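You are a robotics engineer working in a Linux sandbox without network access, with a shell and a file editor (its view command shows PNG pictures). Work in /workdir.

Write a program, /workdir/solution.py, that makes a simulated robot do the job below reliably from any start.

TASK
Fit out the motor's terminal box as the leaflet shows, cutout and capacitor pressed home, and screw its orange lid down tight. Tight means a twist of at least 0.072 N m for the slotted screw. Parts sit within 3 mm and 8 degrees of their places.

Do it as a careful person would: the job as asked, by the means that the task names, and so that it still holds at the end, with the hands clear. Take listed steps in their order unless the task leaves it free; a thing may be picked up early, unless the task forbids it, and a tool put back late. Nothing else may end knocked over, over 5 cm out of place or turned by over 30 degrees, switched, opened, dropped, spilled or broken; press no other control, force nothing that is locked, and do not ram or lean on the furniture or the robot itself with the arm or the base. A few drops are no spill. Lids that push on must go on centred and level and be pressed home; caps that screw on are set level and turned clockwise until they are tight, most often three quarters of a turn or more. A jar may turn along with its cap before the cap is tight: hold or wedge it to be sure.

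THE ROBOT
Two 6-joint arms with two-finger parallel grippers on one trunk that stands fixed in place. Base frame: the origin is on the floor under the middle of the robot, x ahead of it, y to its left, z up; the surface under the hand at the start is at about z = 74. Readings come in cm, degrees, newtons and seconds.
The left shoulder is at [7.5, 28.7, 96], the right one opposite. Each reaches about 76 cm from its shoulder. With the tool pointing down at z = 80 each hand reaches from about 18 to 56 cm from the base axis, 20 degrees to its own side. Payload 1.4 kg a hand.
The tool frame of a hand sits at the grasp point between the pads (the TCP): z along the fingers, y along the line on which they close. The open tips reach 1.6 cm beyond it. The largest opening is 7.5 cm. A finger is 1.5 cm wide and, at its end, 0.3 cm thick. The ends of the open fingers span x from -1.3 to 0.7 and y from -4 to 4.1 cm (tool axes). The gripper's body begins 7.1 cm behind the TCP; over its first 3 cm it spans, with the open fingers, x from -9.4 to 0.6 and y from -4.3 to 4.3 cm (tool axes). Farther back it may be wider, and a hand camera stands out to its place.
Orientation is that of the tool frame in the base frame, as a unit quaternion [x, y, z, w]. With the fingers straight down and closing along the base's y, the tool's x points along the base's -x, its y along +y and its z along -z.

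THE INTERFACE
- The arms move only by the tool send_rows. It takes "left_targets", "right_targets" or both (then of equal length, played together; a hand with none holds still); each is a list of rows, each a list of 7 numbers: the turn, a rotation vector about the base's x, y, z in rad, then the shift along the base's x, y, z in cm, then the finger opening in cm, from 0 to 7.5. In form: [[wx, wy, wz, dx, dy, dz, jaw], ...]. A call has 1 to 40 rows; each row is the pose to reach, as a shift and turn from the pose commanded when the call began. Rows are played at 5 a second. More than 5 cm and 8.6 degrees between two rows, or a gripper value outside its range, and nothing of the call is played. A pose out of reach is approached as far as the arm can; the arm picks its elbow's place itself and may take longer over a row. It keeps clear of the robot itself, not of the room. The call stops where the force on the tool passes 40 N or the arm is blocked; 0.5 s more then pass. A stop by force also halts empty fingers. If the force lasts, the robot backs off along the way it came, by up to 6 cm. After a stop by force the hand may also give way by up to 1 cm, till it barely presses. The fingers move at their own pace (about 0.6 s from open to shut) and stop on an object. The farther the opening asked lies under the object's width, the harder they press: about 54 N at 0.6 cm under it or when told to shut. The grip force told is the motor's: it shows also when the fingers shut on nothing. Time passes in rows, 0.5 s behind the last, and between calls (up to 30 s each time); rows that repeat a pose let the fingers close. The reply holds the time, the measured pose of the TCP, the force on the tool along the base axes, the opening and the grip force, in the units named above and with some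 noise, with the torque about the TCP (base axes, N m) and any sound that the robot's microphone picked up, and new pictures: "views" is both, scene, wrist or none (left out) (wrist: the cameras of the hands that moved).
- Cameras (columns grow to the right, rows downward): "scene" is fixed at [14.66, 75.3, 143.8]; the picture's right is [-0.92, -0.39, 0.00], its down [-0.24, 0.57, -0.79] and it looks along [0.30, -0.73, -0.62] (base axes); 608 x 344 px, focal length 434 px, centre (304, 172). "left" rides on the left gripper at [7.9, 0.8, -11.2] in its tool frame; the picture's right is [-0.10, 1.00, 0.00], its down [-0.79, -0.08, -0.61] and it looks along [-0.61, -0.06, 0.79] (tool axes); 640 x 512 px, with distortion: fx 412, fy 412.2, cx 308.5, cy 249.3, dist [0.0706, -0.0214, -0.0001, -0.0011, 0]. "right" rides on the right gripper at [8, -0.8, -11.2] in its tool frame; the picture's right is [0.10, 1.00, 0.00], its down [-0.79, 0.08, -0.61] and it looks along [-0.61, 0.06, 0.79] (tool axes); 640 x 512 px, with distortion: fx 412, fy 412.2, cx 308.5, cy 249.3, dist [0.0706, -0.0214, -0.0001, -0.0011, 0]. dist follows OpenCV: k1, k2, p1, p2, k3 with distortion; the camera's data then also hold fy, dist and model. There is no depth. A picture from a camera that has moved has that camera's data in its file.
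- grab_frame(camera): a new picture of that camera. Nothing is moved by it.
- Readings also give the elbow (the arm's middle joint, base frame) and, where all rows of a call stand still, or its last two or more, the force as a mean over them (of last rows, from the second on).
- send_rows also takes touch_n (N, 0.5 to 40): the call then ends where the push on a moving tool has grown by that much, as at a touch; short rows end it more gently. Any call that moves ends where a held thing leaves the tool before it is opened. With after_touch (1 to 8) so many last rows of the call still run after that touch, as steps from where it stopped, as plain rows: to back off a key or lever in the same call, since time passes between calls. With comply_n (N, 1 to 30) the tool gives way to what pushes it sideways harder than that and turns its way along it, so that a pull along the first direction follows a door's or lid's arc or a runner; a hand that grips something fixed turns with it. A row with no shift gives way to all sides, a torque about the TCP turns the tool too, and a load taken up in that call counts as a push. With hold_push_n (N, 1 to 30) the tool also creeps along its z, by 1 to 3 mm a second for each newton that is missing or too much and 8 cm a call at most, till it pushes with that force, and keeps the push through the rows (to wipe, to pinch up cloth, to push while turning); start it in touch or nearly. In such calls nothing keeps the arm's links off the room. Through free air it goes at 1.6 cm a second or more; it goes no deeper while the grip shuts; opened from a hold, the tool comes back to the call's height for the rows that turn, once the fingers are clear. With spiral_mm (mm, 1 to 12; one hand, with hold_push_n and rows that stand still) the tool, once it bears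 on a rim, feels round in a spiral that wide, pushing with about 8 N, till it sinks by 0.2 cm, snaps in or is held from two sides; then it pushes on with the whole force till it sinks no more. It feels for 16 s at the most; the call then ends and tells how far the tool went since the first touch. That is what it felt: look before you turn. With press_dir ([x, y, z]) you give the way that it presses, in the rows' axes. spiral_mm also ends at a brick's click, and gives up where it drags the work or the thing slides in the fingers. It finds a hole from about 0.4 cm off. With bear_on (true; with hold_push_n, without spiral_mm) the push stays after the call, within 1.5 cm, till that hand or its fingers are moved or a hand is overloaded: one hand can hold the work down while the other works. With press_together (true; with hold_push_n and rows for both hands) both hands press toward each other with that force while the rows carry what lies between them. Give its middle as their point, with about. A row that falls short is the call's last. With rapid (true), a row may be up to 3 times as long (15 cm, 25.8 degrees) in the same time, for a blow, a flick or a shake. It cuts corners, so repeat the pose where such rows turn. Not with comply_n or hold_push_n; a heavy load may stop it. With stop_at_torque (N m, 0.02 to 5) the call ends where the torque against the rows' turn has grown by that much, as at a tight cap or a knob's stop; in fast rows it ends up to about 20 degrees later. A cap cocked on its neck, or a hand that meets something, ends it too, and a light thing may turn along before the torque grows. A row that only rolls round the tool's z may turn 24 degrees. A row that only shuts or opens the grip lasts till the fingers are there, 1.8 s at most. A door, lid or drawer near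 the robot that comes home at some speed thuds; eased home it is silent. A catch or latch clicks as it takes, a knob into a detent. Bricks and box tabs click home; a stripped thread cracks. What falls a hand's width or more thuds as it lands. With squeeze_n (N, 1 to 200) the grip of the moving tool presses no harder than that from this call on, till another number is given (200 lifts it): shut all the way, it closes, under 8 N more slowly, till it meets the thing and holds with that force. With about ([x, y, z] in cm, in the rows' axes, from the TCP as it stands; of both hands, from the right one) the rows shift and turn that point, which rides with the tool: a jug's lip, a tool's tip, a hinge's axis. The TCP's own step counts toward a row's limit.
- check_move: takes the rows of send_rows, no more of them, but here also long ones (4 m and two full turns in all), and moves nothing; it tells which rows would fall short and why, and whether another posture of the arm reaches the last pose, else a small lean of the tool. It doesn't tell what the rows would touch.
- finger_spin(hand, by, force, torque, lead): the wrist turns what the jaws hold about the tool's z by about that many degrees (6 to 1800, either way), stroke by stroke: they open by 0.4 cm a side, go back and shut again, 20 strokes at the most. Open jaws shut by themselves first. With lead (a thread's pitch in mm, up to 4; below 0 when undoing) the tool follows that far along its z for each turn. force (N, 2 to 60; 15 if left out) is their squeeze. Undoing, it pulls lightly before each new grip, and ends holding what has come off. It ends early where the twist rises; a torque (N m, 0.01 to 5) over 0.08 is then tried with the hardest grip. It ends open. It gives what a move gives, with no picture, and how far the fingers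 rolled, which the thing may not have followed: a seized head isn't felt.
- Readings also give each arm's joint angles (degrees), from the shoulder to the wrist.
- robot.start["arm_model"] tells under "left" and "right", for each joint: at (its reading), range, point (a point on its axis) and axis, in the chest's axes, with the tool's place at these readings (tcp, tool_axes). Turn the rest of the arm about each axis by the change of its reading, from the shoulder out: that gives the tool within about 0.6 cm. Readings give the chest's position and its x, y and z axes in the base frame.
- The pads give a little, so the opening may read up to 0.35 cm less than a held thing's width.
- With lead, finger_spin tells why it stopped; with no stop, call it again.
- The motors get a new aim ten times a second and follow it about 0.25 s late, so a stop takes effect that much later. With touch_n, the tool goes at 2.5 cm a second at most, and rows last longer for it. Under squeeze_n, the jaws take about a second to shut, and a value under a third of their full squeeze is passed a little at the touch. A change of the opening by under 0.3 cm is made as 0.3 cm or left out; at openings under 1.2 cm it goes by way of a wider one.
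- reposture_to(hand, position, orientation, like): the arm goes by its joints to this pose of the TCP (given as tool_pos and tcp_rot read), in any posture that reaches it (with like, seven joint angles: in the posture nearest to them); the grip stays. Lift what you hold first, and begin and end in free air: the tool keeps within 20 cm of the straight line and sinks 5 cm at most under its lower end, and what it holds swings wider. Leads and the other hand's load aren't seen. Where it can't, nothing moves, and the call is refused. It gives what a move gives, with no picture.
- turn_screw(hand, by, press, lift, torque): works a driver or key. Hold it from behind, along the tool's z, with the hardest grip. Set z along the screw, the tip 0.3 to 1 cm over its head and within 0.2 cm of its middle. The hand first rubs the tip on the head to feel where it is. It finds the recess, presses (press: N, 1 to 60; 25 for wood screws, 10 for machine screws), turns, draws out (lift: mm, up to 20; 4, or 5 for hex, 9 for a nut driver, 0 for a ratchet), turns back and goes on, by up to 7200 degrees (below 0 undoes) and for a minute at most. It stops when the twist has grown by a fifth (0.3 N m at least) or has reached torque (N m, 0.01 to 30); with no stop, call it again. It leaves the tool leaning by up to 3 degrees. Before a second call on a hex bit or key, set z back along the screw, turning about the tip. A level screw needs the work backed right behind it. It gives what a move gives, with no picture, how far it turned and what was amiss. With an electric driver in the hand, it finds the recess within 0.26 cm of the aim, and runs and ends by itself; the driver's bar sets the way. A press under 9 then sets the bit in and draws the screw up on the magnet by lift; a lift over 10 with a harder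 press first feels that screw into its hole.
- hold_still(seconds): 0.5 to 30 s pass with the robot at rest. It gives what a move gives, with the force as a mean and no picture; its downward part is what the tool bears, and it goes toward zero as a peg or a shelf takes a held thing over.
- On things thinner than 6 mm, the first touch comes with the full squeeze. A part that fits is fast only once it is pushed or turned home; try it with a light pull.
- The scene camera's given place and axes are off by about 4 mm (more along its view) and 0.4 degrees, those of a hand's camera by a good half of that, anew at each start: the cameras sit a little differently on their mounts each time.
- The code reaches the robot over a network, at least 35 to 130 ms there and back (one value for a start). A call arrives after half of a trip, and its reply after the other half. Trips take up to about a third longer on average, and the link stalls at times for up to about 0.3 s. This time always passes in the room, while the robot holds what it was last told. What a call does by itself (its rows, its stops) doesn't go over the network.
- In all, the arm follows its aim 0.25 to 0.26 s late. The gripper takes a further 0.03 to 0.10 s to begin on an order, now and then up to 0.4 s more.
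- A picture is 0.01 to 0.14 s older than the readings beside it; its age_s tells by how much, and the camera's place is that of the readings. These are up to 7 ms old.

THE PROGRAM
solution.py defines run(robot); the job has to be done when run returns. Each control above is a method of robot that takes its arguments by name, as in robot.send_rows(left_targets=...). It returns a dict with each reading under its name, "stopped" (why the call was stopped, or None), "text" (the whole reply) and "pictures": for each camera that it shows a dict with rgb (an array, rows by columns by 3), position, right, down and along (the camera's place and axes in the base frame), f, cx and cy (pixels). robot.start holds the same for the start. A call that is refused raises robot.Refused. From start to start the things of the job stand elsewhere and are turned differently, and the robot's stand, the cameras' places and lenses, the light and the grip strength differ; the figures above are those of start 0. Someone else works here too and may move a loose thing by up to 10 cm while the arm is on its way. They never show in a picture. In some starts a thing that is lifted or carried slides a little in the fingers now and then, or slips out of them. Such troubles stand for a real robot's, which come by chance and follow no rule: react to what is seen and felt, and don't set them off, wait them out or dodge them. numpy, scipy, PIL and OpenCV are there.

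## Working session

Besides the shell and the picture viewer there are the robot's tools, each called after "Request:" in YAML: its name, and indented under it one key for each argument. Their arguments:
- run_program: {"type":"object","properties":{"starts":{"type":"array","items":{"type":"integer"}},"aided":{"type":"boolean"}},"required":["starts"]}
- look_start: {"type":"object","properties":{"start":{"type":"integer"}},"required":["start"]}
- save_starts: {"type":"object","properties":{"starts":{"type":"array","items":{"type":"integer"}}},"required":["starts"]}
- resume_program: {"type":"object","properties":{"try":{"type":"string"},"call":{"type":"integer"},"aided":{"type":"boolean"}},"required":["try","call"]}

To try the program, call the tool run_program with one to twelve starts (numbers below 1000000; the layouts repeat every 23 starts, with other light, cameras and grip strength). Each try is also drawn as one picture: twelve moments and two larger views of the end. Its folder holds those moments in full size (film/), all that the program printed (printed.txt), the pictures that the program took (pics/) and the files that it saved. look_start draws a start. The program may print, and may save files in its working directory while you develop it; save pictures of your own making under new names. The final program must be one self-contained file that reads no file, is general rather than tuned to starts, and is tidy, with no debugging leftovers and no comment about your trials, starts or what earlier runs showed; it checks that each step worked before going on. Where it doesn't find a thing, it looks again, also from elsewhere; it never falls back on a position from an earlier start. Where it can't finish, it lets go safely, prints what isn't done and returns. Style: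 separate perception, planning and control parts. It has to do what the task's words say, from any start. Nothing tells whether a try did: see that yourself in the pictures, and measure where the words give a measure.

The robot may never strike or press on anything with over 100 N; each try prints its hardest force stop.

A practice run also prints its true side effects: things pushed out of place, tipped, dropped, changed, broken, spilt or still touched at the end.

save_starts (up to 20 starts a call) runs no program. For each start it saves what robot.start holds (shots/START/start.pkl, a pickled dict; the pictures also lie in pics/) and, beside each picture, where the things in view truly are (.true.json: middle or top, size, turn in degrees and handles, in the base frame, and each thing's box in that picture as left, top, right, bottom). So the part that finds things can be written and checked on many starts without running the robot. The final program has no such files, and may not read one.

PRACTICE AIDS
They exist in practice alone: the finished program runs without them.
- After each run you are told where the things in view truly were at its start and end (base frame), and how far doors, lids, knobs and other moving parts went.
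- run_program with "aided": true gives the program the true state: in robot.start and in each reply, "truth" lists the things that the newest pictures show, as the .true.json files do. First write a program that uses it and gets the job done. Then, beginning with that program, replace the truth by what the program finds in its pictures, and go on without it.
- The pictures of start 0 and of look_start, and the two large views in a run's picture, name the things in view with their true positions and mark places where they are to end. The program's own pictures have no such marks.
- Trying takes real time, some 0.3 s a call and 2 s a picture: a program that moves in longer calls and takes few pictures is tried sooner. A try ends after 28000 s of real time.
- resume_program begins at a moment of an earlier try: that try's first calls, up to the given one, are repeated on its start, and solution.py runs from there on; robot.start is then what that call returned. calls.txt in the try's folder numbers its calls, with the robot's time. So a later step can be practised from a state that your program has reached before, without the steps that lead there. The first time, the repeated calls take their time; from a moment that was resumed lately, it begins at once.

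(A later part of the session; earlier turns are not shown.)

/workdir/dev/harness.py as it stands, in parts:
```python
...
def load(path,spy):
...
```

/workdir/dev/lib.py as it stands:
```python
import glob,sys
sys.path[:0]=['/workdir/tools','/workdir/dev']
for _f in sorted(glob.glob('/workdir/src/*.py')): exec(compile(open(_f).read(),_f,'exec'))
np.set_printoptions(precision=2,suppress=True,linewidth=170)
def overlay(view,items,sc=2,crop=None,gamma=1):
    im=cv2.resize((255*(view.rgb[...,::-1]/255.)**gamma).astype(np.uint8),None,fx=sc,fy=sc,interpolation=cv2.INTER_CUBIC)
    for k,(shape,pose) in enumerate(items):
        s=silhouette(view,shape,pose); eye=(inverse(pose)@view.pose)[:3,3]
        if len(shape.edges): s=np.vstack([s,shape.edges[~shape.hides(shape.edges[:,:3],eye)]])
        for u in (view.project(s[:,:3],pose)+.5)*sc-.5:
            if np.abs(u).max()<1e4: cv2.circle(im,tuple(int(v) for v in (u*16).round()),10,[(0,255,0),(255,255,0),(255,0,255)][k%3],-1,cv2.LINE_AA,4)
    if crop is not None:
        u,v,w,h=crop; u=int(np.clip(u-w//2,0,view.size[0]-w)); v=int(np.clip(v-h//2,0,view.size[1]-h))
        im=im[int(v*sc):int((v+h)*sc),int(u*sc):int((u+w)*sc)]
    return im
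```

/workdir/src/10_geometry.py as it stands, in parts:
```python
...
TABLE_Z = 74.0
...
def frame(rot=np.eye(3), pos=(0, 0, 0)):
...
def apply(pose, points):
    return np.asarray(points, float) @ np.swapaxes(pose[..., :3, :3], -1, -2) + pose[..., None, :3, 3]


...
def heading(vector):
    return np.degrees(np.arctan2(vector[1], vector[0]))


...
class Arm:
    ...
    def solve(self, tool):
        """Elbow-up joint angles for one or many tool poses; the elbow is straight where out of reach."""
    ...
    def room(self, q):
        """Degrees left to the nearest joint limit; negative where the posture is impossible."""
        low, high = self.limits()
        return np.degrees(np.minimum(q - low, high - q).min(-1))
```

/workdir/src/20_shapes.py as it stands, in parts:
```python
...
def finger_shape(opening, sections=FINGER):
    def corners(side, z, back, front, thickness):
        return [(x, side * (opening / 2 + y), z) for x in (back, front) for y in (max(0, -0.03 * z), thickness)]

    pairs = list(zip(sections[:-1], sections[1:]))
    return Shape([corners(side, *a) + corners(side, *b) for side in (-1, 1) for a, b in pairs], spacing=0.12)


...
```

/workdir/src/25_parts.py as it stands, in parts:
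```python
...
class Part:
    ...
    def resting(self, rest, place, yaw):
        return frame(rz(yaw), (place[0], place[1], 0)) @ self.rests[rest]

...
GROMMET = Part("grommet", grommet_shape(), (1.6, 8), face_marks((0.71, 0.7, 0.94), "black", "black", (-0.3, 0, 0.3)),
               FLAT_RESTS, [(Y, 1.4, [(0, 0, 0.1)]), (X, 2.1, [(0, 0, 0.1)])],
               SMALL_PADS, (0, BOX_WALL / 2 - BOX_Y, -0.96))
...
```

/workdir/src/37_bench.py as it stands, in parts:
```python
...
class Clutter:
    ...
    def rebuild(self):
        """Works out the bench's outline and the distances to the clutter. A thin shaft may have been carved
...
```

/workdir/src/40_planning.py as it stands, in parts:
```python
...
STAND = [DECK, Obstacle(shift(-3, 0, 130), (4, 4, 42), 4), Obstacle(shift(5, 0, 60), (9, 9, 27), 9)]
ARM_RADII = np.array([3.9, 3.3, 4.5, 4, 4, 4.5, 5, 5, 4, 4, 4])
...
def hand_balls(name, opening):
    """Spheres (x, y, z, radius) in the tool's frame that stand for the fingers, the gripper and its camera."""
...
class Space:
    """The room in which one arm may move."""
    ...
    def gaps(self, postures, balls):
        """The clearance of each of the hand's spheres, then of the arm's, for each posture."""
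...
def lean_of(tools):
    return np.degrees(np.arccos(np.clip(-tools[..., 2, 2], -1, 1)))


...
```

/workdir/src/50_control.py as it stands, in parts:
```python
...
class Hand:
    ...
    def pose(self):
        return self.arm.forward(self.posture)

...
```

```bash
cd /workdir/dev && cat > t18.py <<'E'
from harness import *
c=load('/workdir/runs/070_start77/s3.ck',None); c.__class__=Job; c.clutter.rebuild()
th=[t for t in c.loose if t.part is GROMMET][0]; th.pose=GROMMET.resting(0,(60,1.8),88)
rng=np.random.default_rng(0)
for h in c.usable:
  sp=c.space(h,th)
  for label,space in (('full',sp),('noclutter',Space(sp.arm,sp.obstacles[len(STAND):-1]))):
    N=150000
    R=Rotation.random(N,random_state=1).as_matrix(); R=R[R[:,2,2]<-0.35]
    T=frame(R,th.pose[:3,3]-R@np.array([0,0,1.1]))
    low=apply(T,finger_shape(2.0).points)[...,2].min(1); T[:,2,3]+=np.maximum(TABLE_Z+0.05-low,0)
    Q=space.arm.solve(T); ok=space.arm.room(Q)>2; T,Q=T[ok],Q[ok]
    balls=hand_balls(h.name,2.8)
    g=np.concatenate([space.gaps(Q[k:k+2000],balls)[:,np.r_[balls[:,2]<0,np.ones(len(ARM_RADII)-1,bool)]] for k in range(0,len(Q),2000)])
    cl=g.min(1); tilt=np.degrees(np.arcsin(T[:,2,1])); B=np.vstack([balls[balls[:,2]<0],np.zeros((10,4))])
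    print(h.name,label)
    for t in range(-60,61,10):
        m=np.flatnonzero(abs(tilt-t)<5)
        if len(m):
            k=m[cl[m].argmax()]
            print(' tilt',t,'clear %.2f'%cl[k],'lean %.0f'%lean_of(T[k]),'az %.0f'%heading(T[k,:3,2]),'close %.0f'%heading(T[k,:3,1]),'x_up %.2f'%T[k,2,0],np.degrees(Q[k]).round(),B[g[k].argmin()].round(1),g[k].argmin()-len(B))
E
timeout 550 python t18.py
```

```text
left full
 tilt -60 clear -2.42 lean 67 az -70 close 67 x_up -0.31 [-13.  74.  66. -12. -51.  39.] [  8.6   0.9 -12.    2.4] -16
 tilt -50 clear -2.25 lean 62 az -81 close 156 x_up 0.52 [-11.  85.  41.  21. -56.  75.] [  8.6   0.9 -12.    2.4] -16
 tilt -40 clear -1.57 lean 59 az -83 close 156 x_up 0.56 [-12.  88.  32.  32. -54.  74.] [  8.6   0.9 -12.    2.4] -16
 tilt -30 clear -0.91 lean 57 az -84 close 26 x_up -0.70 [-15.  85.  27.  38. -52. -21.] [-0.5 -3.3 -8.5  1.9] -20
 tilt -20 clear -1.41 lean 52 az -79 close 29 x_up -0.69 [-17.  78.  40.  32. -44. -21.] [-0.5 -3.3 -8.5  1.9] -20
 tilt -10 clear -1.39 lean 53 az -85 close 17 x_up -0.76 [-17.  83.  28.  42. -48. -37.] [-0.5 -3.3 -8.5  1.9] -20
 tilt 0 clear -1.66 lean 46 az -89 close -177 x_up 0.71 [-13.  86.  32.  47. -44. 112.] [-3.1  3.3 -8.5  1.9] -21
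 tilt 10 clear -1.75 lean 39 az -84 close -7 x_up -0.60 [-22.  78.  32.  49. -34. -73.] [-0.5 -3.3 -8.5  1.9] -20
 tilt 20 clear -1.66 lean 58 az -93 close -14 x_up -0.80 [-16.  80.  36.  44. -56. -86.] [-3.1 -3.3 -8.5  1.9] -24
 tilt 30 clear -2.61 lean 60 az -95 close -22 x_up -0.74 [ -15.   79.   39.   44.  -58. -101.] [-5.7 -3.3 -8.5  1.9] -28
 tilt 40 clear -3.22 lean 68 az 26 close -40 x_up 0.60 [-45.  84.  47.  10.  61. -83.] [-0.6 -2.7 -6.2  1.6] -34
 tilt 50 clear -2.81 lean 66 az 28 close -24 x_up 0.42 [-44.  90.  32.  23.  61. -66.] [-0.5  1.1 -8.5  1.9] -18
 tilt 60 clear -2.74 lean 65 az 28 close -19 x_up 0.38 [-44.  92.  27.  28.  60. -62.] [-0.5  1.1 -8.5  1.9] -18
left noclutter
 tilt -60 clear -2.42 lean 67 az -70 close 67 x_up -0.31 [-13.  74.  66. -12. -51.  39.] [  8.6   0.9 -12.    2.4] -16
 tilt -50 clear -2.25 lean 62 az -81 close 156 x_up 0.52 [-11.  85.  41.  21. -56.  75.] [  8.6   0.9 -12.    2.4] -16
 tilt -40 clear -1.57 lean 59 az -83 close 156 x_up 0.56 [-12.  88.  32.  32. -54.  74.] [  8.6   0.9 -12.    2.4] -16
 tilt -30 clear -0.91 lean 57 az -84 close 26 x_up -0.70 [-15.  85.  27.  38. -52. -21.] [-0.5 -3.3 -8.5  1.9] -20
 tilt -20 clear -1.41 lean 52 az -79 close 29 x_up -0.69 [-17.  78.  40.  32. -44. -21.] [-0.5 -3.3 -8.5  1.9] -20
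 tilt -10 clear -1.39 lean 53 az -85 close 17 x_up -0.76 [-17.  83.  28.  42. -48. -37.] [-0.5 -3.3 -8.5  1.9] -20
 tilt 0 clear -1.66 lean 46 az -89 close -177 x_up 0.71 [-13.  86.  32.  47. -44. 112.] [-3.1  3.3 -8.5  1.9] -21
 tilt 10 clear -1.75 lean 39 az -84 close -7 x_up -0.60 [-22.  78.  32.  49. -34. -73.] [-0.5 -3.3 -8.5  1.9] -20
 tilt 20 clear -1.66 lean 58 az -93 close -14 x_up -0.80 [-16.  80.  36.  44. -56. -86.] [-3.1 -3.3 -8.5  1.9] -24
 tilt 30 clear -2.61 lean 60 az -95 close -22 x_up -0.74 [ -15.   79.   39.   44.  -58. -101.] [-5.7 -3.3 -8.5  1.9] -28
 tilt 40 clear -3.22 lean 68 az 26 close -40 x_up 0.60 [-45.  84.  47.  10.  61. -83.] [-0.6 -2.7 -6.2  1.6] -34
 tilt 50 clear -2.81 lean 66 az 28 close -24 x_up 0.42 [-44.  90.  32.  23.  61. -66.] [-0.5  1.1 -8.5  1.9] -18
 tilt 60 clear -2.74 lean 65 az 28 close -19 x_up 0.38 [-44.  92.  27.  28.  60. -62.] [-0.5  1.1 -8.5  1.9] -18
right full
 tilt -60 clear -1.68 lean 69 az 88 close -144 x_up -0.39 [ 18.  73.  66.  -1.  61. 110.] [-8.3  3.3 -8.5  1.9] -29
 tilt -50 clear -1.53 lean 67 az 93 close -146 x_up -0.51 [ 17.  79.  48.  23.  63. 114.] [-6.4  2.7 -6.2  1.6] -39
 tilt -40 clear -1.60 lean 59 az 93 close -150 x_up -0.61 [ 19.  81.  36.  38.  56. 105.] [-8.3  3.3 -8.5  1.9] -29
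 tilt -30 clear -1.32 lean 61 az 91 close -159 x_up -0.70 [19. 79. 43. 28. 56. 93.] [-8.3  3.3 -8.5  1.9] -29
 tilt -20 clear -1.81 lean 59 az 89 close -166 x_up -0.76 [20. 79. 40. 31. 53. 81.] [  8.6  -0.9 -12.    2.4] -16
 tilt -10 clear -1.83 lean 45 az 76 close 174 x_up -0.69 [24. 80. 33. 36. 34. 54.] [-3.1  3.3 -8.5  1.9] -21
 tilt 0 clear -1.03 lean 52 az 77 close 164 x_up -0.79 [21. 79. 37. 28. 41. 36.] [  8.6  -0.9 -12.    2.4] -16
 tilt 10 clear -0.91 lean 36 az 74 close -1 x_up 0.56 [  19.   83.   33.   41.   29. -113.] [-0.6 -2.7 -6.2  1.6] -34
 tilt 20 clear -0.96 lean 38 az 72 close 15 x_up 0.48 [ 19.  85.  29.  40.  30. -94.] [  8.6  -0.9 -12.    2.4] -16
 tilt 30 clear -0.25 lean 57 az 77 close 142 x_up -0.64 [19. 86. 28. 27. 46.  1.] [-0.6  2.7 -6.2  1.6] -33
 tilt 40 clear 0.11 lean 55 az 72 close 121 x_up -0.45 [ 18.  82.  36.  21.  41. -20.] [-0.6  2.7 -6.2  1.6] -33
 tilt 50 clear 0.40 lean 63 az 71 close 114 x_up -0.35 [ 17.  80.  49.   3.  46. -35.] [-0.6  2.7 -6.2  1.6] -33
 tilt 60 clear 0.43 lean 64 az 75 close 119 x_up -0.36 [ 16.  84.  40.   9.  50. -31.] [ 0.3 -1.7 -0.7  0.3] -74
right noclutter
 tilt -60 clear -1.68 lean 69 az 88 close -144 x_up -0.39 [ 18.  73.  66.  -1.  61. 110.] [-8.3  3.3 -8.5  1.9] -29
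 tilt -50 clear -1.53 lean 67 az 93 close -146 x_up -0.51 [ 17.  79.  48.  23.  63. 114.] [-6.4  2.7 -6.2  1.6] -39
 tilt -40 clear -1.60 lean 59 az 93 close -150 x_up -0.61 [ 19.  81.  36.  38.  56. 105.] [-8.3  3.3 -8.5  1.9] -29
 tilt -30 clear -1.32 lean 61 az 91 close -159 x_up -0.70 [19. 79. 43. 28. 56. 93.] [-8.3  3.3 -8.5  1.9] -29
 tilt -20 clear -1.81 lean 59 az 89 close -166 x_up -0.76 [20. 79. 40. 31. 53. 81.] [  8.6  -0.9 -12.    2.4] -16
 tilt -10 clear -1.83 lean 45 az 76 close 174 x_up -0.69 [24. 80. 33. 36. 34. 54.] [-3.1  3.3 -8.5  1.9] -21
 tilt 0 clear -1.03 lean 52 az 77 close 164 x_up -0.79 [21. 79. 37. 28. 41. 36.] [  8.6  -0.9 -12.    2.4] -16
 tilt 10 clear -0.91 lean 36 az 74 close -1 x_up 0.56 [  19.   83.   33.   41.   29. -113.] [-0.6 -2.7 -6.2  1.6] -34
 tilt 20 clear -0.96 lean 38 az 72 close 15 x_up 0.48 [ 19.  85.  29.  40.  30. -94.] [  8.6  -0.9 -12.    2.4] -16
 tilt 30 clear -0.25 lean 57 az 77 close 142 x_up -0.64 [19. 86. 28. 27. 46.  1.] [-0.6  2.7 -6.2  1.6] -33
 tilt 40 clear 0.11 lean 55 az 72 close 121 x_up -0.45 [ 18.  82.  36.  21.  41. -20.] [-0.6  2.7 -6.2  1.6] -33
 tilt 50 clear 0.40 lean 63 az 71 close 114 x_up -0.35 [ 17.  80.  49.   3.  46. -35.] [-0.6  2.7 -6.2  1.6] -33
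 tilt 60 clear 0.43 lean 64 az 75 close 119 x_up -0.36 [ 16.  84.  40.   9.  50. -31.] [ 0.3 -1.7 -0.7  0.3] -74
```

```bash
cd /workdir && grep -a -A4 "ASKEW" runs/*/log.txt runs/*/printed.txt 2>/dev/null | grep -a -E "ASKEW|TROUBLE|held" | cut -c1-210 | awk '!s[$0]++' | head -40; cat dev/stress.py; cat dev/tracer.py | head -120
```

```text
runs/060_start13/log.txt:[69 t=156] PLAN terminal block [60.23 14.21] rest 0 score 0.89 left stop [36.49 16.  ] lean -20 cost 6.3 ASKEW tilt -1 yaw -24 o 3.4 true ([60.3, 14.1, 74.7], 0, -160.0)
runs/060_start13/log.txt:[166 t=337] PLAN thermal cutout [ 30.14 -34.3 ] rest 3 score 1.00 right stop [ 30.49 -34.  ] lean 9 cost 2.8 ASKEW tilt -8 yaw 2 o 3.2 true ([30.5, -33.8, 74.9], 180, 150.0)
runs/060_start13/log.txt:[221 t=459] PLAN thermal cutout [ 30.42 -26.39] rest 3 score 1.00 right stop [ 30.49 -10.  ] lean 12 cost 2.8 ASKEW tilt 8 yaw 2 o 3.2 true []
runs/063_start25/log.txt:[62 t=139] PLAN terminal block [20.6  62.52] rest 0 score 0.69 left stop [40.49 13.99] lean -35 cost 6.5 ASKEW tilt -5 yaw 10 o 2.8 true ([21.0, 62.3, 74.7], 0, 24.0)
runs/063_start26/log.txt:[277 t=569] PLAN capacitor [65.41 15.33] rest 0 score 0.98 left stop [40.44 37.95] lean -45 cost 7.4 ASKEW tilt 2 yaw -28 o 5.5 true ([65.7, 15.1, 75.5], 0, -35.0)
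runs/063_start29/log.txt:[390 t=694] PLAN screw [65.1 -5.1] rest 0 score 0.55 right stop [ 30.45 -41.06] lean 38 cost 10.8 ASKEW tilt 20 yaw 32 o 3.5 true ([65.0, -5.3, 74.4], 79, -126.0)
runs/063_start29/log.txt-[402 t=719] TROUBLE the fingers did not close on the screw as they should
runs/063_start29/log.txt:[421 t=770] PLAN screw [68.01 -5.42] rest 0 score 0.61 right stop [32.45 -7.06] lean 37 cost 11.7 ASKEW tilt 33 yaw 33 o 3.5 true ([67.7, -5.7, 74.3], 80, 156.0)
runs/063_start32/log.txt:[368 t=638] PLAN screw [ 64.   -14.01] rest 0 score 0.77 right stop [32.34  6.95] lean -43 cost 12.1 ASKEW tilt 37 yaw 37 o 2.1 true ([63.8, -13.8, 74.4], 79, 144.0)
runs/063_start32/log.txt:[387 t=672] PLAN screw [ 64.26 -11.75] rest 0 score 0.77 right stop [36.34 12.95] lean -29 cost 4.1 ASKEW tilt -6 yaw 5 o 2.1 true ([63.9, -11.8, 74.3], 80, -96.0)
runs/063_start35/log.txt:[67 t=152] PLAN terminal block [59.24 14.89] rest 0 score 0.90 left stop [50.39 31.97] lean -20 cost 9.4 ASKEW tilt -0 yaw 44 o 5.0 true ([59.5, 14.8, 74.7], 0, -143.0)
runs/063_start35/log.txt-[78 t=174] TROUBLE the terminal block is not in the fingers as it should be
runs/063_start35/log.txt:[308 t=556] PLAN screw [ 65.92 -28.29] rest 0 score 0.70 right stop [30.39  5.97] lean -21 cost 3.7 ASKEW tilt -22 yaw 4 o 2.1 true ([66.0, -27.7, 74.3], 80, 36.0)
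runs/063_start35/log.txt:[600 t=1134] PLAN screw [60.7   7.21] rest 0 score 0.66 left stop [32.39  7.97] lean -33 cost 9.1 ASKEW tilt -24 yaw -31 o 2.1 true ([60.5, 7.0, 74.3], 80, 107.0)
runs/063_start35/log.txt-[612 t=1156] TROUBLE the fingers did not close on the screw as they should
runs/063_start35/log.txt:[635 t=1213] PLAN screw [61.39  4.08] rest 0 score 0.67 left stop [32.39  7.97] lean -47 cost 11.3 ASKEW tilt -35 yaw 15 o 2.7 true ([61.2, 4.3, 74.3], 80, 59.0)
runs/063_start35/log.txt-[647 t=1235] TROUBLE the fingers did not close on the screw as they should
runs/063_start36/log.txt:[65 t=146] PLAN terminal block [60.09 14.04] rest 0 score 0.99 left stop [48.4  29.88] lean -20 cost 5.5 ASKEW tilt 3 yaw 28 o 5.0 true ([60.3, 14.0, 74.7], 0, -160.0)
runs/063_start36/log.txt-[78 t=169] TROUBLE the terminal block is not in the fingers as it should be
runs/063_start36/log.txt:[450 t=783] PLAN screw [ 61.43 -18.11] rest 0 score 0.79 right stop [ 30.4  -34.12] lean 16 cost 3.5 ASKEW tilt -16 yaw -11 o 2.1 true ([61.9, -18.5, 74.4], 79, -46.0)
runs/063_start42/log.txt:[220 t=365] PLAN lid [ 65.15 -17.65] rest 0 score 0.94 right stop [ 61.45 -26.96] lean 27 cost 6.9 ASKEW tilt -13 yaw 12 o 7.5 true ([65.3, -17.5, 75.7], 0, 114.0)
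runs/063_start42/log.txt-[231 t=378] TROUBLE the lid is not in the fingers as it should be
runs/063_start42/log.txt:[238 t=386] PLAN lid [ 62.81 -26.86] rest 0 score 1.00 right stop [ 61.45 -26.96] lean 20 cost 2.4 ASKEW tilt -5 yaw 0 o 6.9 true ([63.0, -26.9, 75.7], 0, 117.0)
runs/063_start42/log.txt:[256 t=407] PLAN lid [ 61.57 -26.83] rest 0 score 1.00 right stop [ 61.45 -26.96] lean 35 cost 2.0 ASKEW tilt 0 yaw 0 o 6.9 true ([61.8, -26.9, 75.7], 0, 120.0)
runs/063_start42/log.txt:[274 t=427] PLAN lid [ 61.67 -26.77] rest 0 score 1.00 right stop [ 61.45 -26.96] lean 35 cost 2.0 ASKEW tilt -1 yaw -0 o 6.9 true ([61.8, -26.9, 75.7], 0, 120.0)
runs/063_start42/log.txt:[293 t=449] PLAN lid [ 61.55 -26.77] rest 0 score 1.00 right stop [ 61.45 -26.96] lean 20 cost 2.0 ASKEW tilt -3 yaw -2 o 6.9 true ([61.7, -26.9, 75.7], 0, 120.0)
runs/063_start42/log.txt-[309 t=468] TROUBLE the lid does not get any nearer to its place
runs/063_start42/log.txt:[313 t=472] PLAN lid [ 61.63 -26.79] rest 0 score 1.00 right stop [ 61.45 -26.96] lean 30 cost 2.1 ASKEW tilt -1 yaw -1 o 6.9 true ([61.8, -26.9, 75.7], 0, 120.0)
runs/063_start42/log.txt:[332 t=494] PLAN lid [ 61.61 -26.84] rest 0 score 1.00 right stop [ 61.45 -26.96] lean 30 cost 2.1 ASKEW tilt 1 yaw -1 o 7.5 true ([61.8, -26.9, 75.7], 0, 120.0)
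runs/063_start42/log.txt:[351 t=515] PLAN lid [ 61.41 -26.77] rest 0 score 1.00 right stop [ 61.45 -26.96] lean 30 cost 2.2 ASKEW tilt 1 yaw -2 o 7.5 true ([61.6, -26.9, 75.7], 0, 120.0)
runs/063_start42/log.txt:[369 t=536] PLAN lid [ 61.53 -26.88] rest 0 score 1.00 right stop [ 61.45 -26.96] lean 30 cost 2.1 ASKEW tilt -1 yaw -0 o 6.9 true ([61.7, -27.0, 75.7], 0, 120.0)
runs/063_start42/log.txt:[387 t=557] PLAN lid [ 61.78 -26.84] rest 0 score 1.00 right stop [ 61.45 -26.96] lean 30 cost 2.1 ASKEW tilt -4 yaw -0 o 6.9 true ([61.9, -27.0, 75.7], 0, 120.0)
runs/063_start42/log.txt-[403 t=577] TROUBLE the lid does not get any nearer to its place
runs/063_start42/log.txt:[407 t=581] PLAN lid [ 61.57 -26.78] rest 0 score 1.00 right stop [ 61.45 -26.96] lean 15 cost 2.2 ASKEW tilt -4 yaw -2 o 6.9 true ([61.7, -26.8, 75.7], 0, 120.0)
runs/063_start42/log.txt:[425 t=603] PLAN lid [ 61.41 -26.9 ] rest 0 score 1.00 right stop [ 61.45 -26.96] lean 20 cost 1.9 ASKEW tilt -5 yaw -2 o 6.9 true ([61.6, -27.0, 75.7], 0, 119.0)
runs/063_start42/log.txt:[443 t=624] PLAN lid [ 61.68 -26.81] rest 0 score 1.00 right stop [ 61.45 -26.96] lean 25 cost 2.3 ASKEW tilt -2 yaw -1 o 6.9 true ([61.8, -27.0, 75.7], 0, 120.0)
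runs/063_start42/log.txt:[461 t=645] PLAN lid [ 61.98 -26.86] rest 0 score 1.00 right stop [ 61.45 -26.96] lean 15 cost 2.2 ASKEW tilt -3 yaw -2 o 6.9 true ([62.1, -27.0, 75.7], 0, 119.0)
runs/063_start42/log.txt:[480 t=666] PLAN lid [ 61.55 -26.78] rest 0 score 1.00 right stop [ 61.45 -26.96] lean 10 cost 2.1 ASKEW tilt -4 yaw -3 o 6.9 true ([61.7, -26.9, 75.7], 0, 120.0)
runs/063_start42/log.txt-[496 t=686] TROUBLE the lid does not get any nearer to its place
runs/063_start42/log.txt:[500 t=690] PLAN lid [ 61.46 -26.86] rest 0 score 1.00 right stop [ 61.45 -26.96] lean 20 cost 1.9 ASKEW tilt -2 yaw -2 o 6.9 true ([61.6, -26.9, 75.7], 0, 120.0)
from plantest import *
import copy
LAY={}
for r,name,n,t in checkpoints():
    if name=='survey' and int(r[:3])>=60: LAY.setdefault(int(r.split('start')[1])%23,int(r.split('start')[1]))
def setup(s,seed):
    rng=np.random.default_rng(seed*1000+s)
    c=surveyed(s); c.__class__=Job; c.clutter.rebuild()
    order=[t for p in PARTS for t in c.loose if t.part is p]
    th=order[min(rng.integers(0,7),len(order)-1)]; part=th.part
    for t in order[:order.index(th)]:
        c.loose.remove(t); c.placed.append((t.part,t.part.seats[0]) if t.part is not SCREW else (SCREW,frame(pos=HOLES[sum(p is SCREW for p,_ in c.placed)]+(LID_PLATE+.56)*Z)))
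    sp=c.space(c.usable[0],th); body=carried_balls(part,np.eye(4))[:,:3]
    for _ in range(200):
        rest=int(rng.choice([1,4])) if part is CUTOUT else 0
        p=th.pose[:3,3]+rz(rng.uniform(0,360))@X*rng.uniform(4,10)
        yaw=heading((th.pose@inverse(part.rests[th.rest]))[:3,0])+(rng.uniform(-35,35) if part is not SCREW else rng.uniform(0,360))
        P=part.resting(rest,p,yaw)
        if sp.distance(apply(P,body),3).min()>0.8 and c.clutter.inland(apply(P,body)).min()>1.5: break
    else: return None
    th.rest,th.pose=rest,P; c.clutter.explained.pop(th,None); c.clutter.explained[th]=c.clutter.footprint(part.shape,P); c.clutter.rebuild()
    holes=[frame(pos=h+LID_PLATE*Z) for h in HOLES][sum(p is SCREW for p,_ in c.placed):]
    return c,th,c.goals(part,[h@t for h in holes for t in SCREW.seats] if part is SCREW else part.seats)
def chain(c,th,goals):
    out=[]; part=th.part
    for k in range(6):
        for c.clutter.slack in (0,.7,1.5):
            mv=c.plan(th,goals)
            if mv: break
        if mv is None: return out+[f'NONE rest{th.rest} {th.pose[:2,3].round()}']
        out.append(describe(th,mv)+(f' slack{c.clutter.slack}' if c.clutter.slack else ''))
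        if mv.final: return out
        P=mv.target.pose; rest=int(np.argmax([r[2,:3]@P[2,:3] for r in part.rests]+[(r@frame(rz(180)))[2,:3]@P[2,:3] for r in part.rests]))
        if rest>=len(part.rests): rest-=len(part.rests); P=P@frame(rz(180))
        t=Thing(part,rest,P); th.rest,th.pose=t.rest,t.pose
    return out+['LOOP']
if __name__=='__main__':
  for seed in eval(sys.argv[1]):
    for l,s in sorted(LAY.items()):
        r=setup(s,seed)
        if r is None: continue
        t0=time.time(); name=r[1].part.name.split()[-1]; rest=r[1].rest
        print(seed,s,'L',l,name,rest,' > '.join(chain(*r)),f'{time.time()-t0:.0f}s',flush=True)
from harness import *
import traceback
def tw(P): t=twist(P); return np.r_[np.degrees(t[:3]),t[3:]]
def lean(P): return int(np.degrees(np.arccos(-P[2,2]))*(1 if P[2,0]>0 else -1))
KEY={BLOCK:'block',CUTOUT:'cutout',CAPACITOR:'capac',GROMMET:'grommet',LID:'lid',SCREW:'slotted'}
S=type('S',(),{})(); S.pics=True; S.verbose=True
def truth(part):
    m=[t for t in S.c.truth if 'motor' in t['name']][0]; B=frame(rz(m['yaw']+90),[*m['centre'][:2],88.6])@shift(0,.9,0)
    return [(*apply(inverse(B),[t['centre']])[0].round(1).tolist(),t['tilt'],wrap(t['yaw']-m['yaw'])) for t in S.spy.true(KEY[part]) if t['centre'][2]>80]
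def after(owner,name,fn):
    f=getattr(owner,name)
    def g(*a,**k):
        r=f(*a,**k); fn(r,*a,**k); return r
    setattr(owner,name,g)
def keep(r,h): S.view=r
after(Hand,'look',keep)
def on_sight(r,A):
    v=S.view; f=fit_held(v,A.load.part,A.load.grip,A.site.screens())
    if S.verbose: print(f'  {S.spy.n} aim',getattr(S,'aim',0),'off',A.offset(),f'site {A.site.fit.share:.2f} part {f.share:.2f}',(inverse(v.tool)@f.pose)[[0,2],3],*truth(A.load.part)[-1:])
    if S.pics: save_overlay(f'{S.spy.n}_{KEY[A.load.part]}',v,[(A.site.shape,A.site.pose),(A.load.part.shape,v.tool@A.load.grip)],(v.tool@A.load.grip)[:3,3],200,2)
after(Approach,'sight',on_sight)
after(Doubt,'aim',lambda r,*a:setattr(S,'aim',r))
after(Hand,'bear',lambda r,h,p,pt,n,rows=2:S.verbose and rows==2 and print(f'  bear {n}',(h.pose-p)[:3,3],h.force))
def on_again(r,v,t):
    print(' again',None if r is None else tw(inverse(t.pose)@r)[2:])
    if S.pics: save_overlay(f'{S.spy.n}_pre',v,[(t.part.shape,t.pose if r is None else r)],t.pose[:3,3],200,2)
after(lib,'find_again',on_again)
def on_pick(r,c,t,mv):
    print(f'picked {t.part.name} {mv.hand} w{mv.width} lean {lean(t.pose@mv.tool)}/{lean(mv.target.pose@mv.tool)} cost {mv.cost:.1f}',inverse(mv.tool)[:3,3],c.load.grip[:3,3],c.load.hand.opening)
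    if S.pics: save_overlay(f'{S.spy.n}_held',S.view,[(t.part.shape,S.view.tool@c.load.grip)],(S.view.tool@c.load.grip)[:3,3],200,2)
after(Fitter,'pick',on_pick)
def revive(robot):
    if robot.start['time']<1: spy=Spy(robot); c=Job(spy); c.done=0
    else: spy,c=resume(robot,matching(robot)); c.__dict__.setdefault('done',1)
    for k,v in Job(spy).__dict__.items(): c.__dict__.setdefault(k,v)
    S.spy,S.c=spy,c
    return spy,c
def truth(part):
    m=[t for t in [*getattr(S.c,'truth',[]),*S.spy.all.values()] if 'motor' in t['name']][-1]; B=frame(rz(m['yaw']+90),[*m['centre'][:2],88.6])@shift(0,.9,0)
    return [(*apply(inverse(B),[t['centre']])[0].round(1).tolist(),t['tilt'],wrap(t['yaw']-m['yaw'])) for t in S.spy.true(KEY[part]) if t['centre'][2]>80]
_truth=truth
def truth(part):
    try: return _truth(part)
    except IndexError: return []
```

```bash
cd /workdir && sed -n 1,200p src/37_bench.py
```

```text
# ======================================================================================
# Perception: the bench's wood, what stands on it, and which part lies where.
# ======================================================================================

TALLEST = 27
LEAFLET_WIDTH, LEAFLET_SLOPE = 42, 1.9


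def hues(image):
    """How warm, how green and how bright each pixel is."""
    red, green, blue = np.moveaxis(image, -1, 0)
    total = red + blue + 4
    return np.stack([(red - blue) / total, (2 * green - red - blue) / total, (red + green + blue) / 3 + 1], -1)


def wood_colour(views, box):
    """The bench's warmth and greenness in these pictures, taken from a ring around the motor."""
    ring = np.vstack([circle(*box[:2, 3], TABLE_Z, radius, 90)[:, :3] for radius in (11, 15, 19)])
    seen = [hues(view.lookup(view.image, view.project(ring[in_sight(view, view.pose, ring, box)]))) for view in views]
    return np.median(np.vstack(seen), 0)[:2]


def ramp(values, low, high):
    return np.clip((values - low) / (high - low), 0, 1).astype(np.float32)


def convex_outline(mask, share):
    """The convex hull of those pieces of a mask that have at least this share of the largest one's size."""
    _, labels, stats, _ = cv2.connectedComponentsWithStats(mask.astype(np.uint8))
    sizes = stats[:, cv2.CC_STAT_AREA] * (np.arange(len(stats)) > 0)
    hull = np.zeros(mask.shape, np.uint8)
    if sizes.max() > 0:
        fill_hull(hull, np.argwhere((sizes >= share * sizes.max())[labels])[:, ::-1])
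    return hull > 0


class Tones:
    """A picture against the wood around each pixel: its warmth, its light, and maps of grey, brass and wood."""

    def __init__(self, view):
        warm, green, light = np.moveaxis(hues(view.image), -1, 0)
        warm = warm / view.wood[0]
        alike = (np.abs(green - view.wood[1]) < 0.04) & (warm > 0.55) & (warm < 1.25) & ~view.blind
        typical = alike & (np.abs(warm - 1) < 0.12)
        level = np.median(light[typical]) if typical.sum() > 500 else np.median(light)
        weight = grown(alike & (light < 2.2 * level) & (light > 0.3 * level), -2).astype(np.float32)

        def blurred(image):
            small = cv2.resize(image.astype(np.float32), None, fx=0.125, fy=0.125, interpolation=cv2.INTER_AREA)
            return cv2.resize(cv2.GaussianBlur(small, (0, 0), 2.5), image.shape[::-1])

        share = blurred(weight) + 0.01
        self.warm = (warm * share / (blurred(weight * warm) + 0.01)).astype(np.float32)
        self.light = (light * share / (blurred(weight * light) + 0.01 * level)).astype(np.float32)
        seam = 2 * int(0.08 * view.focal[0] / max(view.pose[2, 3] - TABLE_Z, 10) + 0.6) + 1
        seamless = cv2.morphologyEx(self.light, cv2.MORPH_CLOSE, np.ones((seam, seam)))
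        self.grey = np.maximum(ramp(self.warm, 0.9, 0.5) * ramp(self.warm, -1.6, -1.0), ramp(seamless, 0.47, 0.27))
        self.brass = ramp(self.warm, 1.1, 1.35) * ramp(self.light, 0.35, 0.6)
        wood = alike & (np.abs(self.warm - 1) < 0.22) & (self.light > 0.4) & (self.light < 1.6)
        self.wood = cv2.medianBlur(wood.astype(np.uint8), 5) > 0
        self.beyond = ~grown(convex_outline(self.wood, 0.15), -2)


@functools.lru_cache(maxsize=6)
def tones(view):
    return Tones(view)


class Clutter:
    """A map of the bench: where bare wood was seen, and how high unknown things may stand everywhere else."""

    def __init__(self, box, radius=62):
        self.steps = np.stack(np.meshgrid(*[np.arange(-radius, radius + 1)] * 2, 0, indexing="ij"), -1)[:, :, 0]
        self.pose, self.extent = shift(*box[:2, 3], TABLE_Z), np.array([radius, radius, TALLEST])
        self.cells = apply(self.pose, self.steps)
        self.free = np.zeros((TALLEST, *self.cells.shape[:2]), bool)
        self.bare, self.leaflet, self.slack = self.free[0].copy(), None, 0.0
        self.explained = {MOTOR: self.footprint(MOTOR, box, 3), PLATFORM: self.footprint(PLATFORM, np.eye(4), 1)}

    @property
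    def known(self):
        """The places of the things that are known by themselves, and therefore left off the map."""
        return np.any(list(self.explained.values()), 0)

    def carve(self, view):
        """Marks the places as free beyond which the picture shows wood."""
        inner = cv2.distanceTransform(np.pad(tones(view).wood, 1).astype(np.uint8), cv2.DIST_L2, 3)[1:-1, 1:-1]
        for level, free in enumerate(self.free):
            wanted = ~free & ~self.bare
            local = apply(inverse(view.pose), self.cells[wanted] + level * Z)
            pixels, depth = view.lens(local), local[:, 2]
            room = view.lookup(inner, pixels) * view.inside(pixels) * depth / view.focal[0]
            free[wanted] = (room > 0.25 + 0.012 * depth) & (depth > 3) & (depth < 75)
            self.bare = self.free[0].copy()

    def footprint(self, shape, pose, margin=2):
        mask = np.zeros(self.bare.shape, np.uint8)
        fill_hull(mask, (apply(pose, shape.points) - self.cells[0, 0])[:, 1::-1])
        return grown(mask, margin)

    def find_leaflet(self):
        """The pose of the leaflet's straight foot, which has bare wood before it and none behind; or None."""
        empty = (grown(grown(self.bare, 1), -1) | self.known | ~self.top).astype(np.float32)
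        kernel = np.repeat(np.r_[[0.5] * 2, [-1.0] * 6][:, None], LEAFLET_WIDTH - 3, 1) / (LEAFLET_WIDTH - 3)
        middle, options = len(empty) // 2, [(0.5, None)]
        for turn in rz(heading(self.pose[:2, 3]) + np.arange(-60, 60, 1.5)):
            turned = ndimage.map_coordinates(empty, np.moveaxis(self.steps @ turn.T + middle, -1, 0)[:2], order=1, cval=1)
            score = cv2.filter2D(turned, -1, kernel, anchor=(kernel.shape[1] // 2, 2))
            _, merit, _, (aside, back) = cv2.minMaxLoc(score[middle + 8 : middle + 40, middle - 30 : middle + 30])
            options.append((merit, self.pose @ frame(turn) @ shift(back + 8, aside - 30)))
        return max(options, key=first)[1]

    def past_leaflet(self, places):
        """How far places are behind the leaflet's foot, and how far beyond its ends."""
        back, aside, _ = np.moveaxis(apply(inverse(self.leaflet), places), -1, 0)
        return back, np.abs(aside) - LEAFLET_WIDTH / 2

    def rebuild(self):
        """Works out the bench's outline and the distances to the clutter. A thin shaft may have been carved
        away, so whatever is not low counts up to where a long stretch was seen to be free."""
        self.top = convex_outline(grown(grown(self.bare, -1), 1), 1.0)
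        stretches = np.array([self.free[level : level + 8].all(0) for level in range(TALLEST - 8)])
        low, high = (np.where(free.any(0), free.argmax(0), TALLEST) for free in (self.free, stretches))
        height = np.where(grown(self.top, -1) & ~self.known, np.where(low > 5, high, low), 0)
        tall = grown(grown(height > 13, -1), 2)
        height = np.where(tall, TALLEST, np.where(height > 1, np.clip(np.where(height > 13, low, height) - 2, 2, 11), 0))
        self.leaflet = self.find_leaflet() if self.leaflet is None else self.leaflet
        if self.leaflet is not None:
            back, beside = self.past_leaflet(self.cells)
            card = np.clip(LEAFLET_SLOPE * (back + 1.5), 2, TALLEST)
            height = np.where((back > -2) & (beside < 3), np.minimum(height, card), height)
            height = np.where((back > 0) & (back < 20) & (beside < 0), card, height)
        self.field = ndimage.distance_transform_edt(np.arange(TALLEST + 12) >= height[..., None]).astype(np.float32)

    def distance(self, points):
        return ndimage.map_coordinates(self.field, (points - self.cells[0, 0]).T, order=1, mode="nearest") + self.slack

    def cell(self, places):
        return tuple(np.clip(np.round(places - self.cells[0, 0])[..., :2], 0, len(self.bare) - 1).astype(int).T)

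    def on_top(self, place):
        """Whether a place is on the open part of the bench."""
        back, beside = (0, 0) if self.leaflet is None else self.past_leaflet(place[None])
        return grown(self.top, 2)[self.cell(place)] and not (back > 1 and beside < 2)

    def inland(self, places):
        """How far places are from the bench's edge."""
        return ndimage.distance_transform_edt(self.top)[self.cell(places)]

    def bare_around(self, places, radius):
        return grown(grown(grown(self.bare, 1), -1) | (self.known & self.top), -radius)[self.cell(places)]


class Spot:
    """A patch in one picture that might be a part: its place on the bench and its area in square cm."""

    def __init__(self, view, place, area, clearness):
        self.view, self.place, self.area, self.clearness = view, place, area, clearness


def off_bench(view, box):
    """The pixels that show the hand, the motor or what is beyond the bench."""
    ahead = apply(inverse(view.pose), [box[:3, 3] - 7 * Z])[0, 2] > 0
    return view.blind | tones(view).beyond | (view.paint(MOTOR, box, 4) & ahead)


def find_spots(view, box):
    """The grey or orange patches of a picture that have wood around them."""
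    tone, hidden, spots = tones(view), off_bench(view, box), []
    for region, level, areas in ((tone.grey, 0.6, (0.25, 30)), (redness(view), 1.5, (35, 260))):
        count, labels, stats, centres = cv2.connectedComponentsWithStats(((region > 0.5) & ~hidden).astype(np.uint8))
        places = view.on_level(centres, TABLE_Z + level)
        distances = np.linalg.norm(places - view.pose[:3, 3], axis=1)
        depths = np.maximum(apply(inverse(view.pose), places)[:, 2], 1)
        area = stats[:, cv2.CC_STAT_AREA] * depths**3 / distances / view.focal.prod()
        for label in np.flatnonzero((area > areas[0]) & (area < areas[1]) & (distances < 65)):
            width = int(0.5 * view.focal[0] / distances[label]) + 1
            patch = np.pad(labels == label, 2 * width)
            ring = grown(patch, 2 * width) & ~grown(patch, width)
            seen = np.pad(~hidden, 2 * width)[ring]
            wood = np.pad(tone.wood & ~hidden, 2 * width)[ring]
            if label and seen.mean() > 0.3 and wood.sum() > 0.5 * seen.sum():
                spots.append(Spot(view, places[label], area[label], wood.mean() * wood.sum() / seen.sum() * 30 / (15 + distances[label])))
    return spots


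def group_spots(spots):
    """Lists of the spots that show one and the same thing, the clearest first."""
    groups = []
    for spot in sorted(spots, key=lambda s: -s.clearness):
        apart = [np.linalg.norm((g[0].place - spot.place)[:2]) - 0.45 * np.sqrt(g[0].area) for g in groups]
        apart = [a + 9 * ((g[0].area > 32) != (spot.area > 32)) for a, g in zip(apart, groups)]
        if apart and min(apart) < 1.1:
            groups[int(np.argmin(apart))].append(spot)
        else:
            groups.append([spot])
    return groups
```

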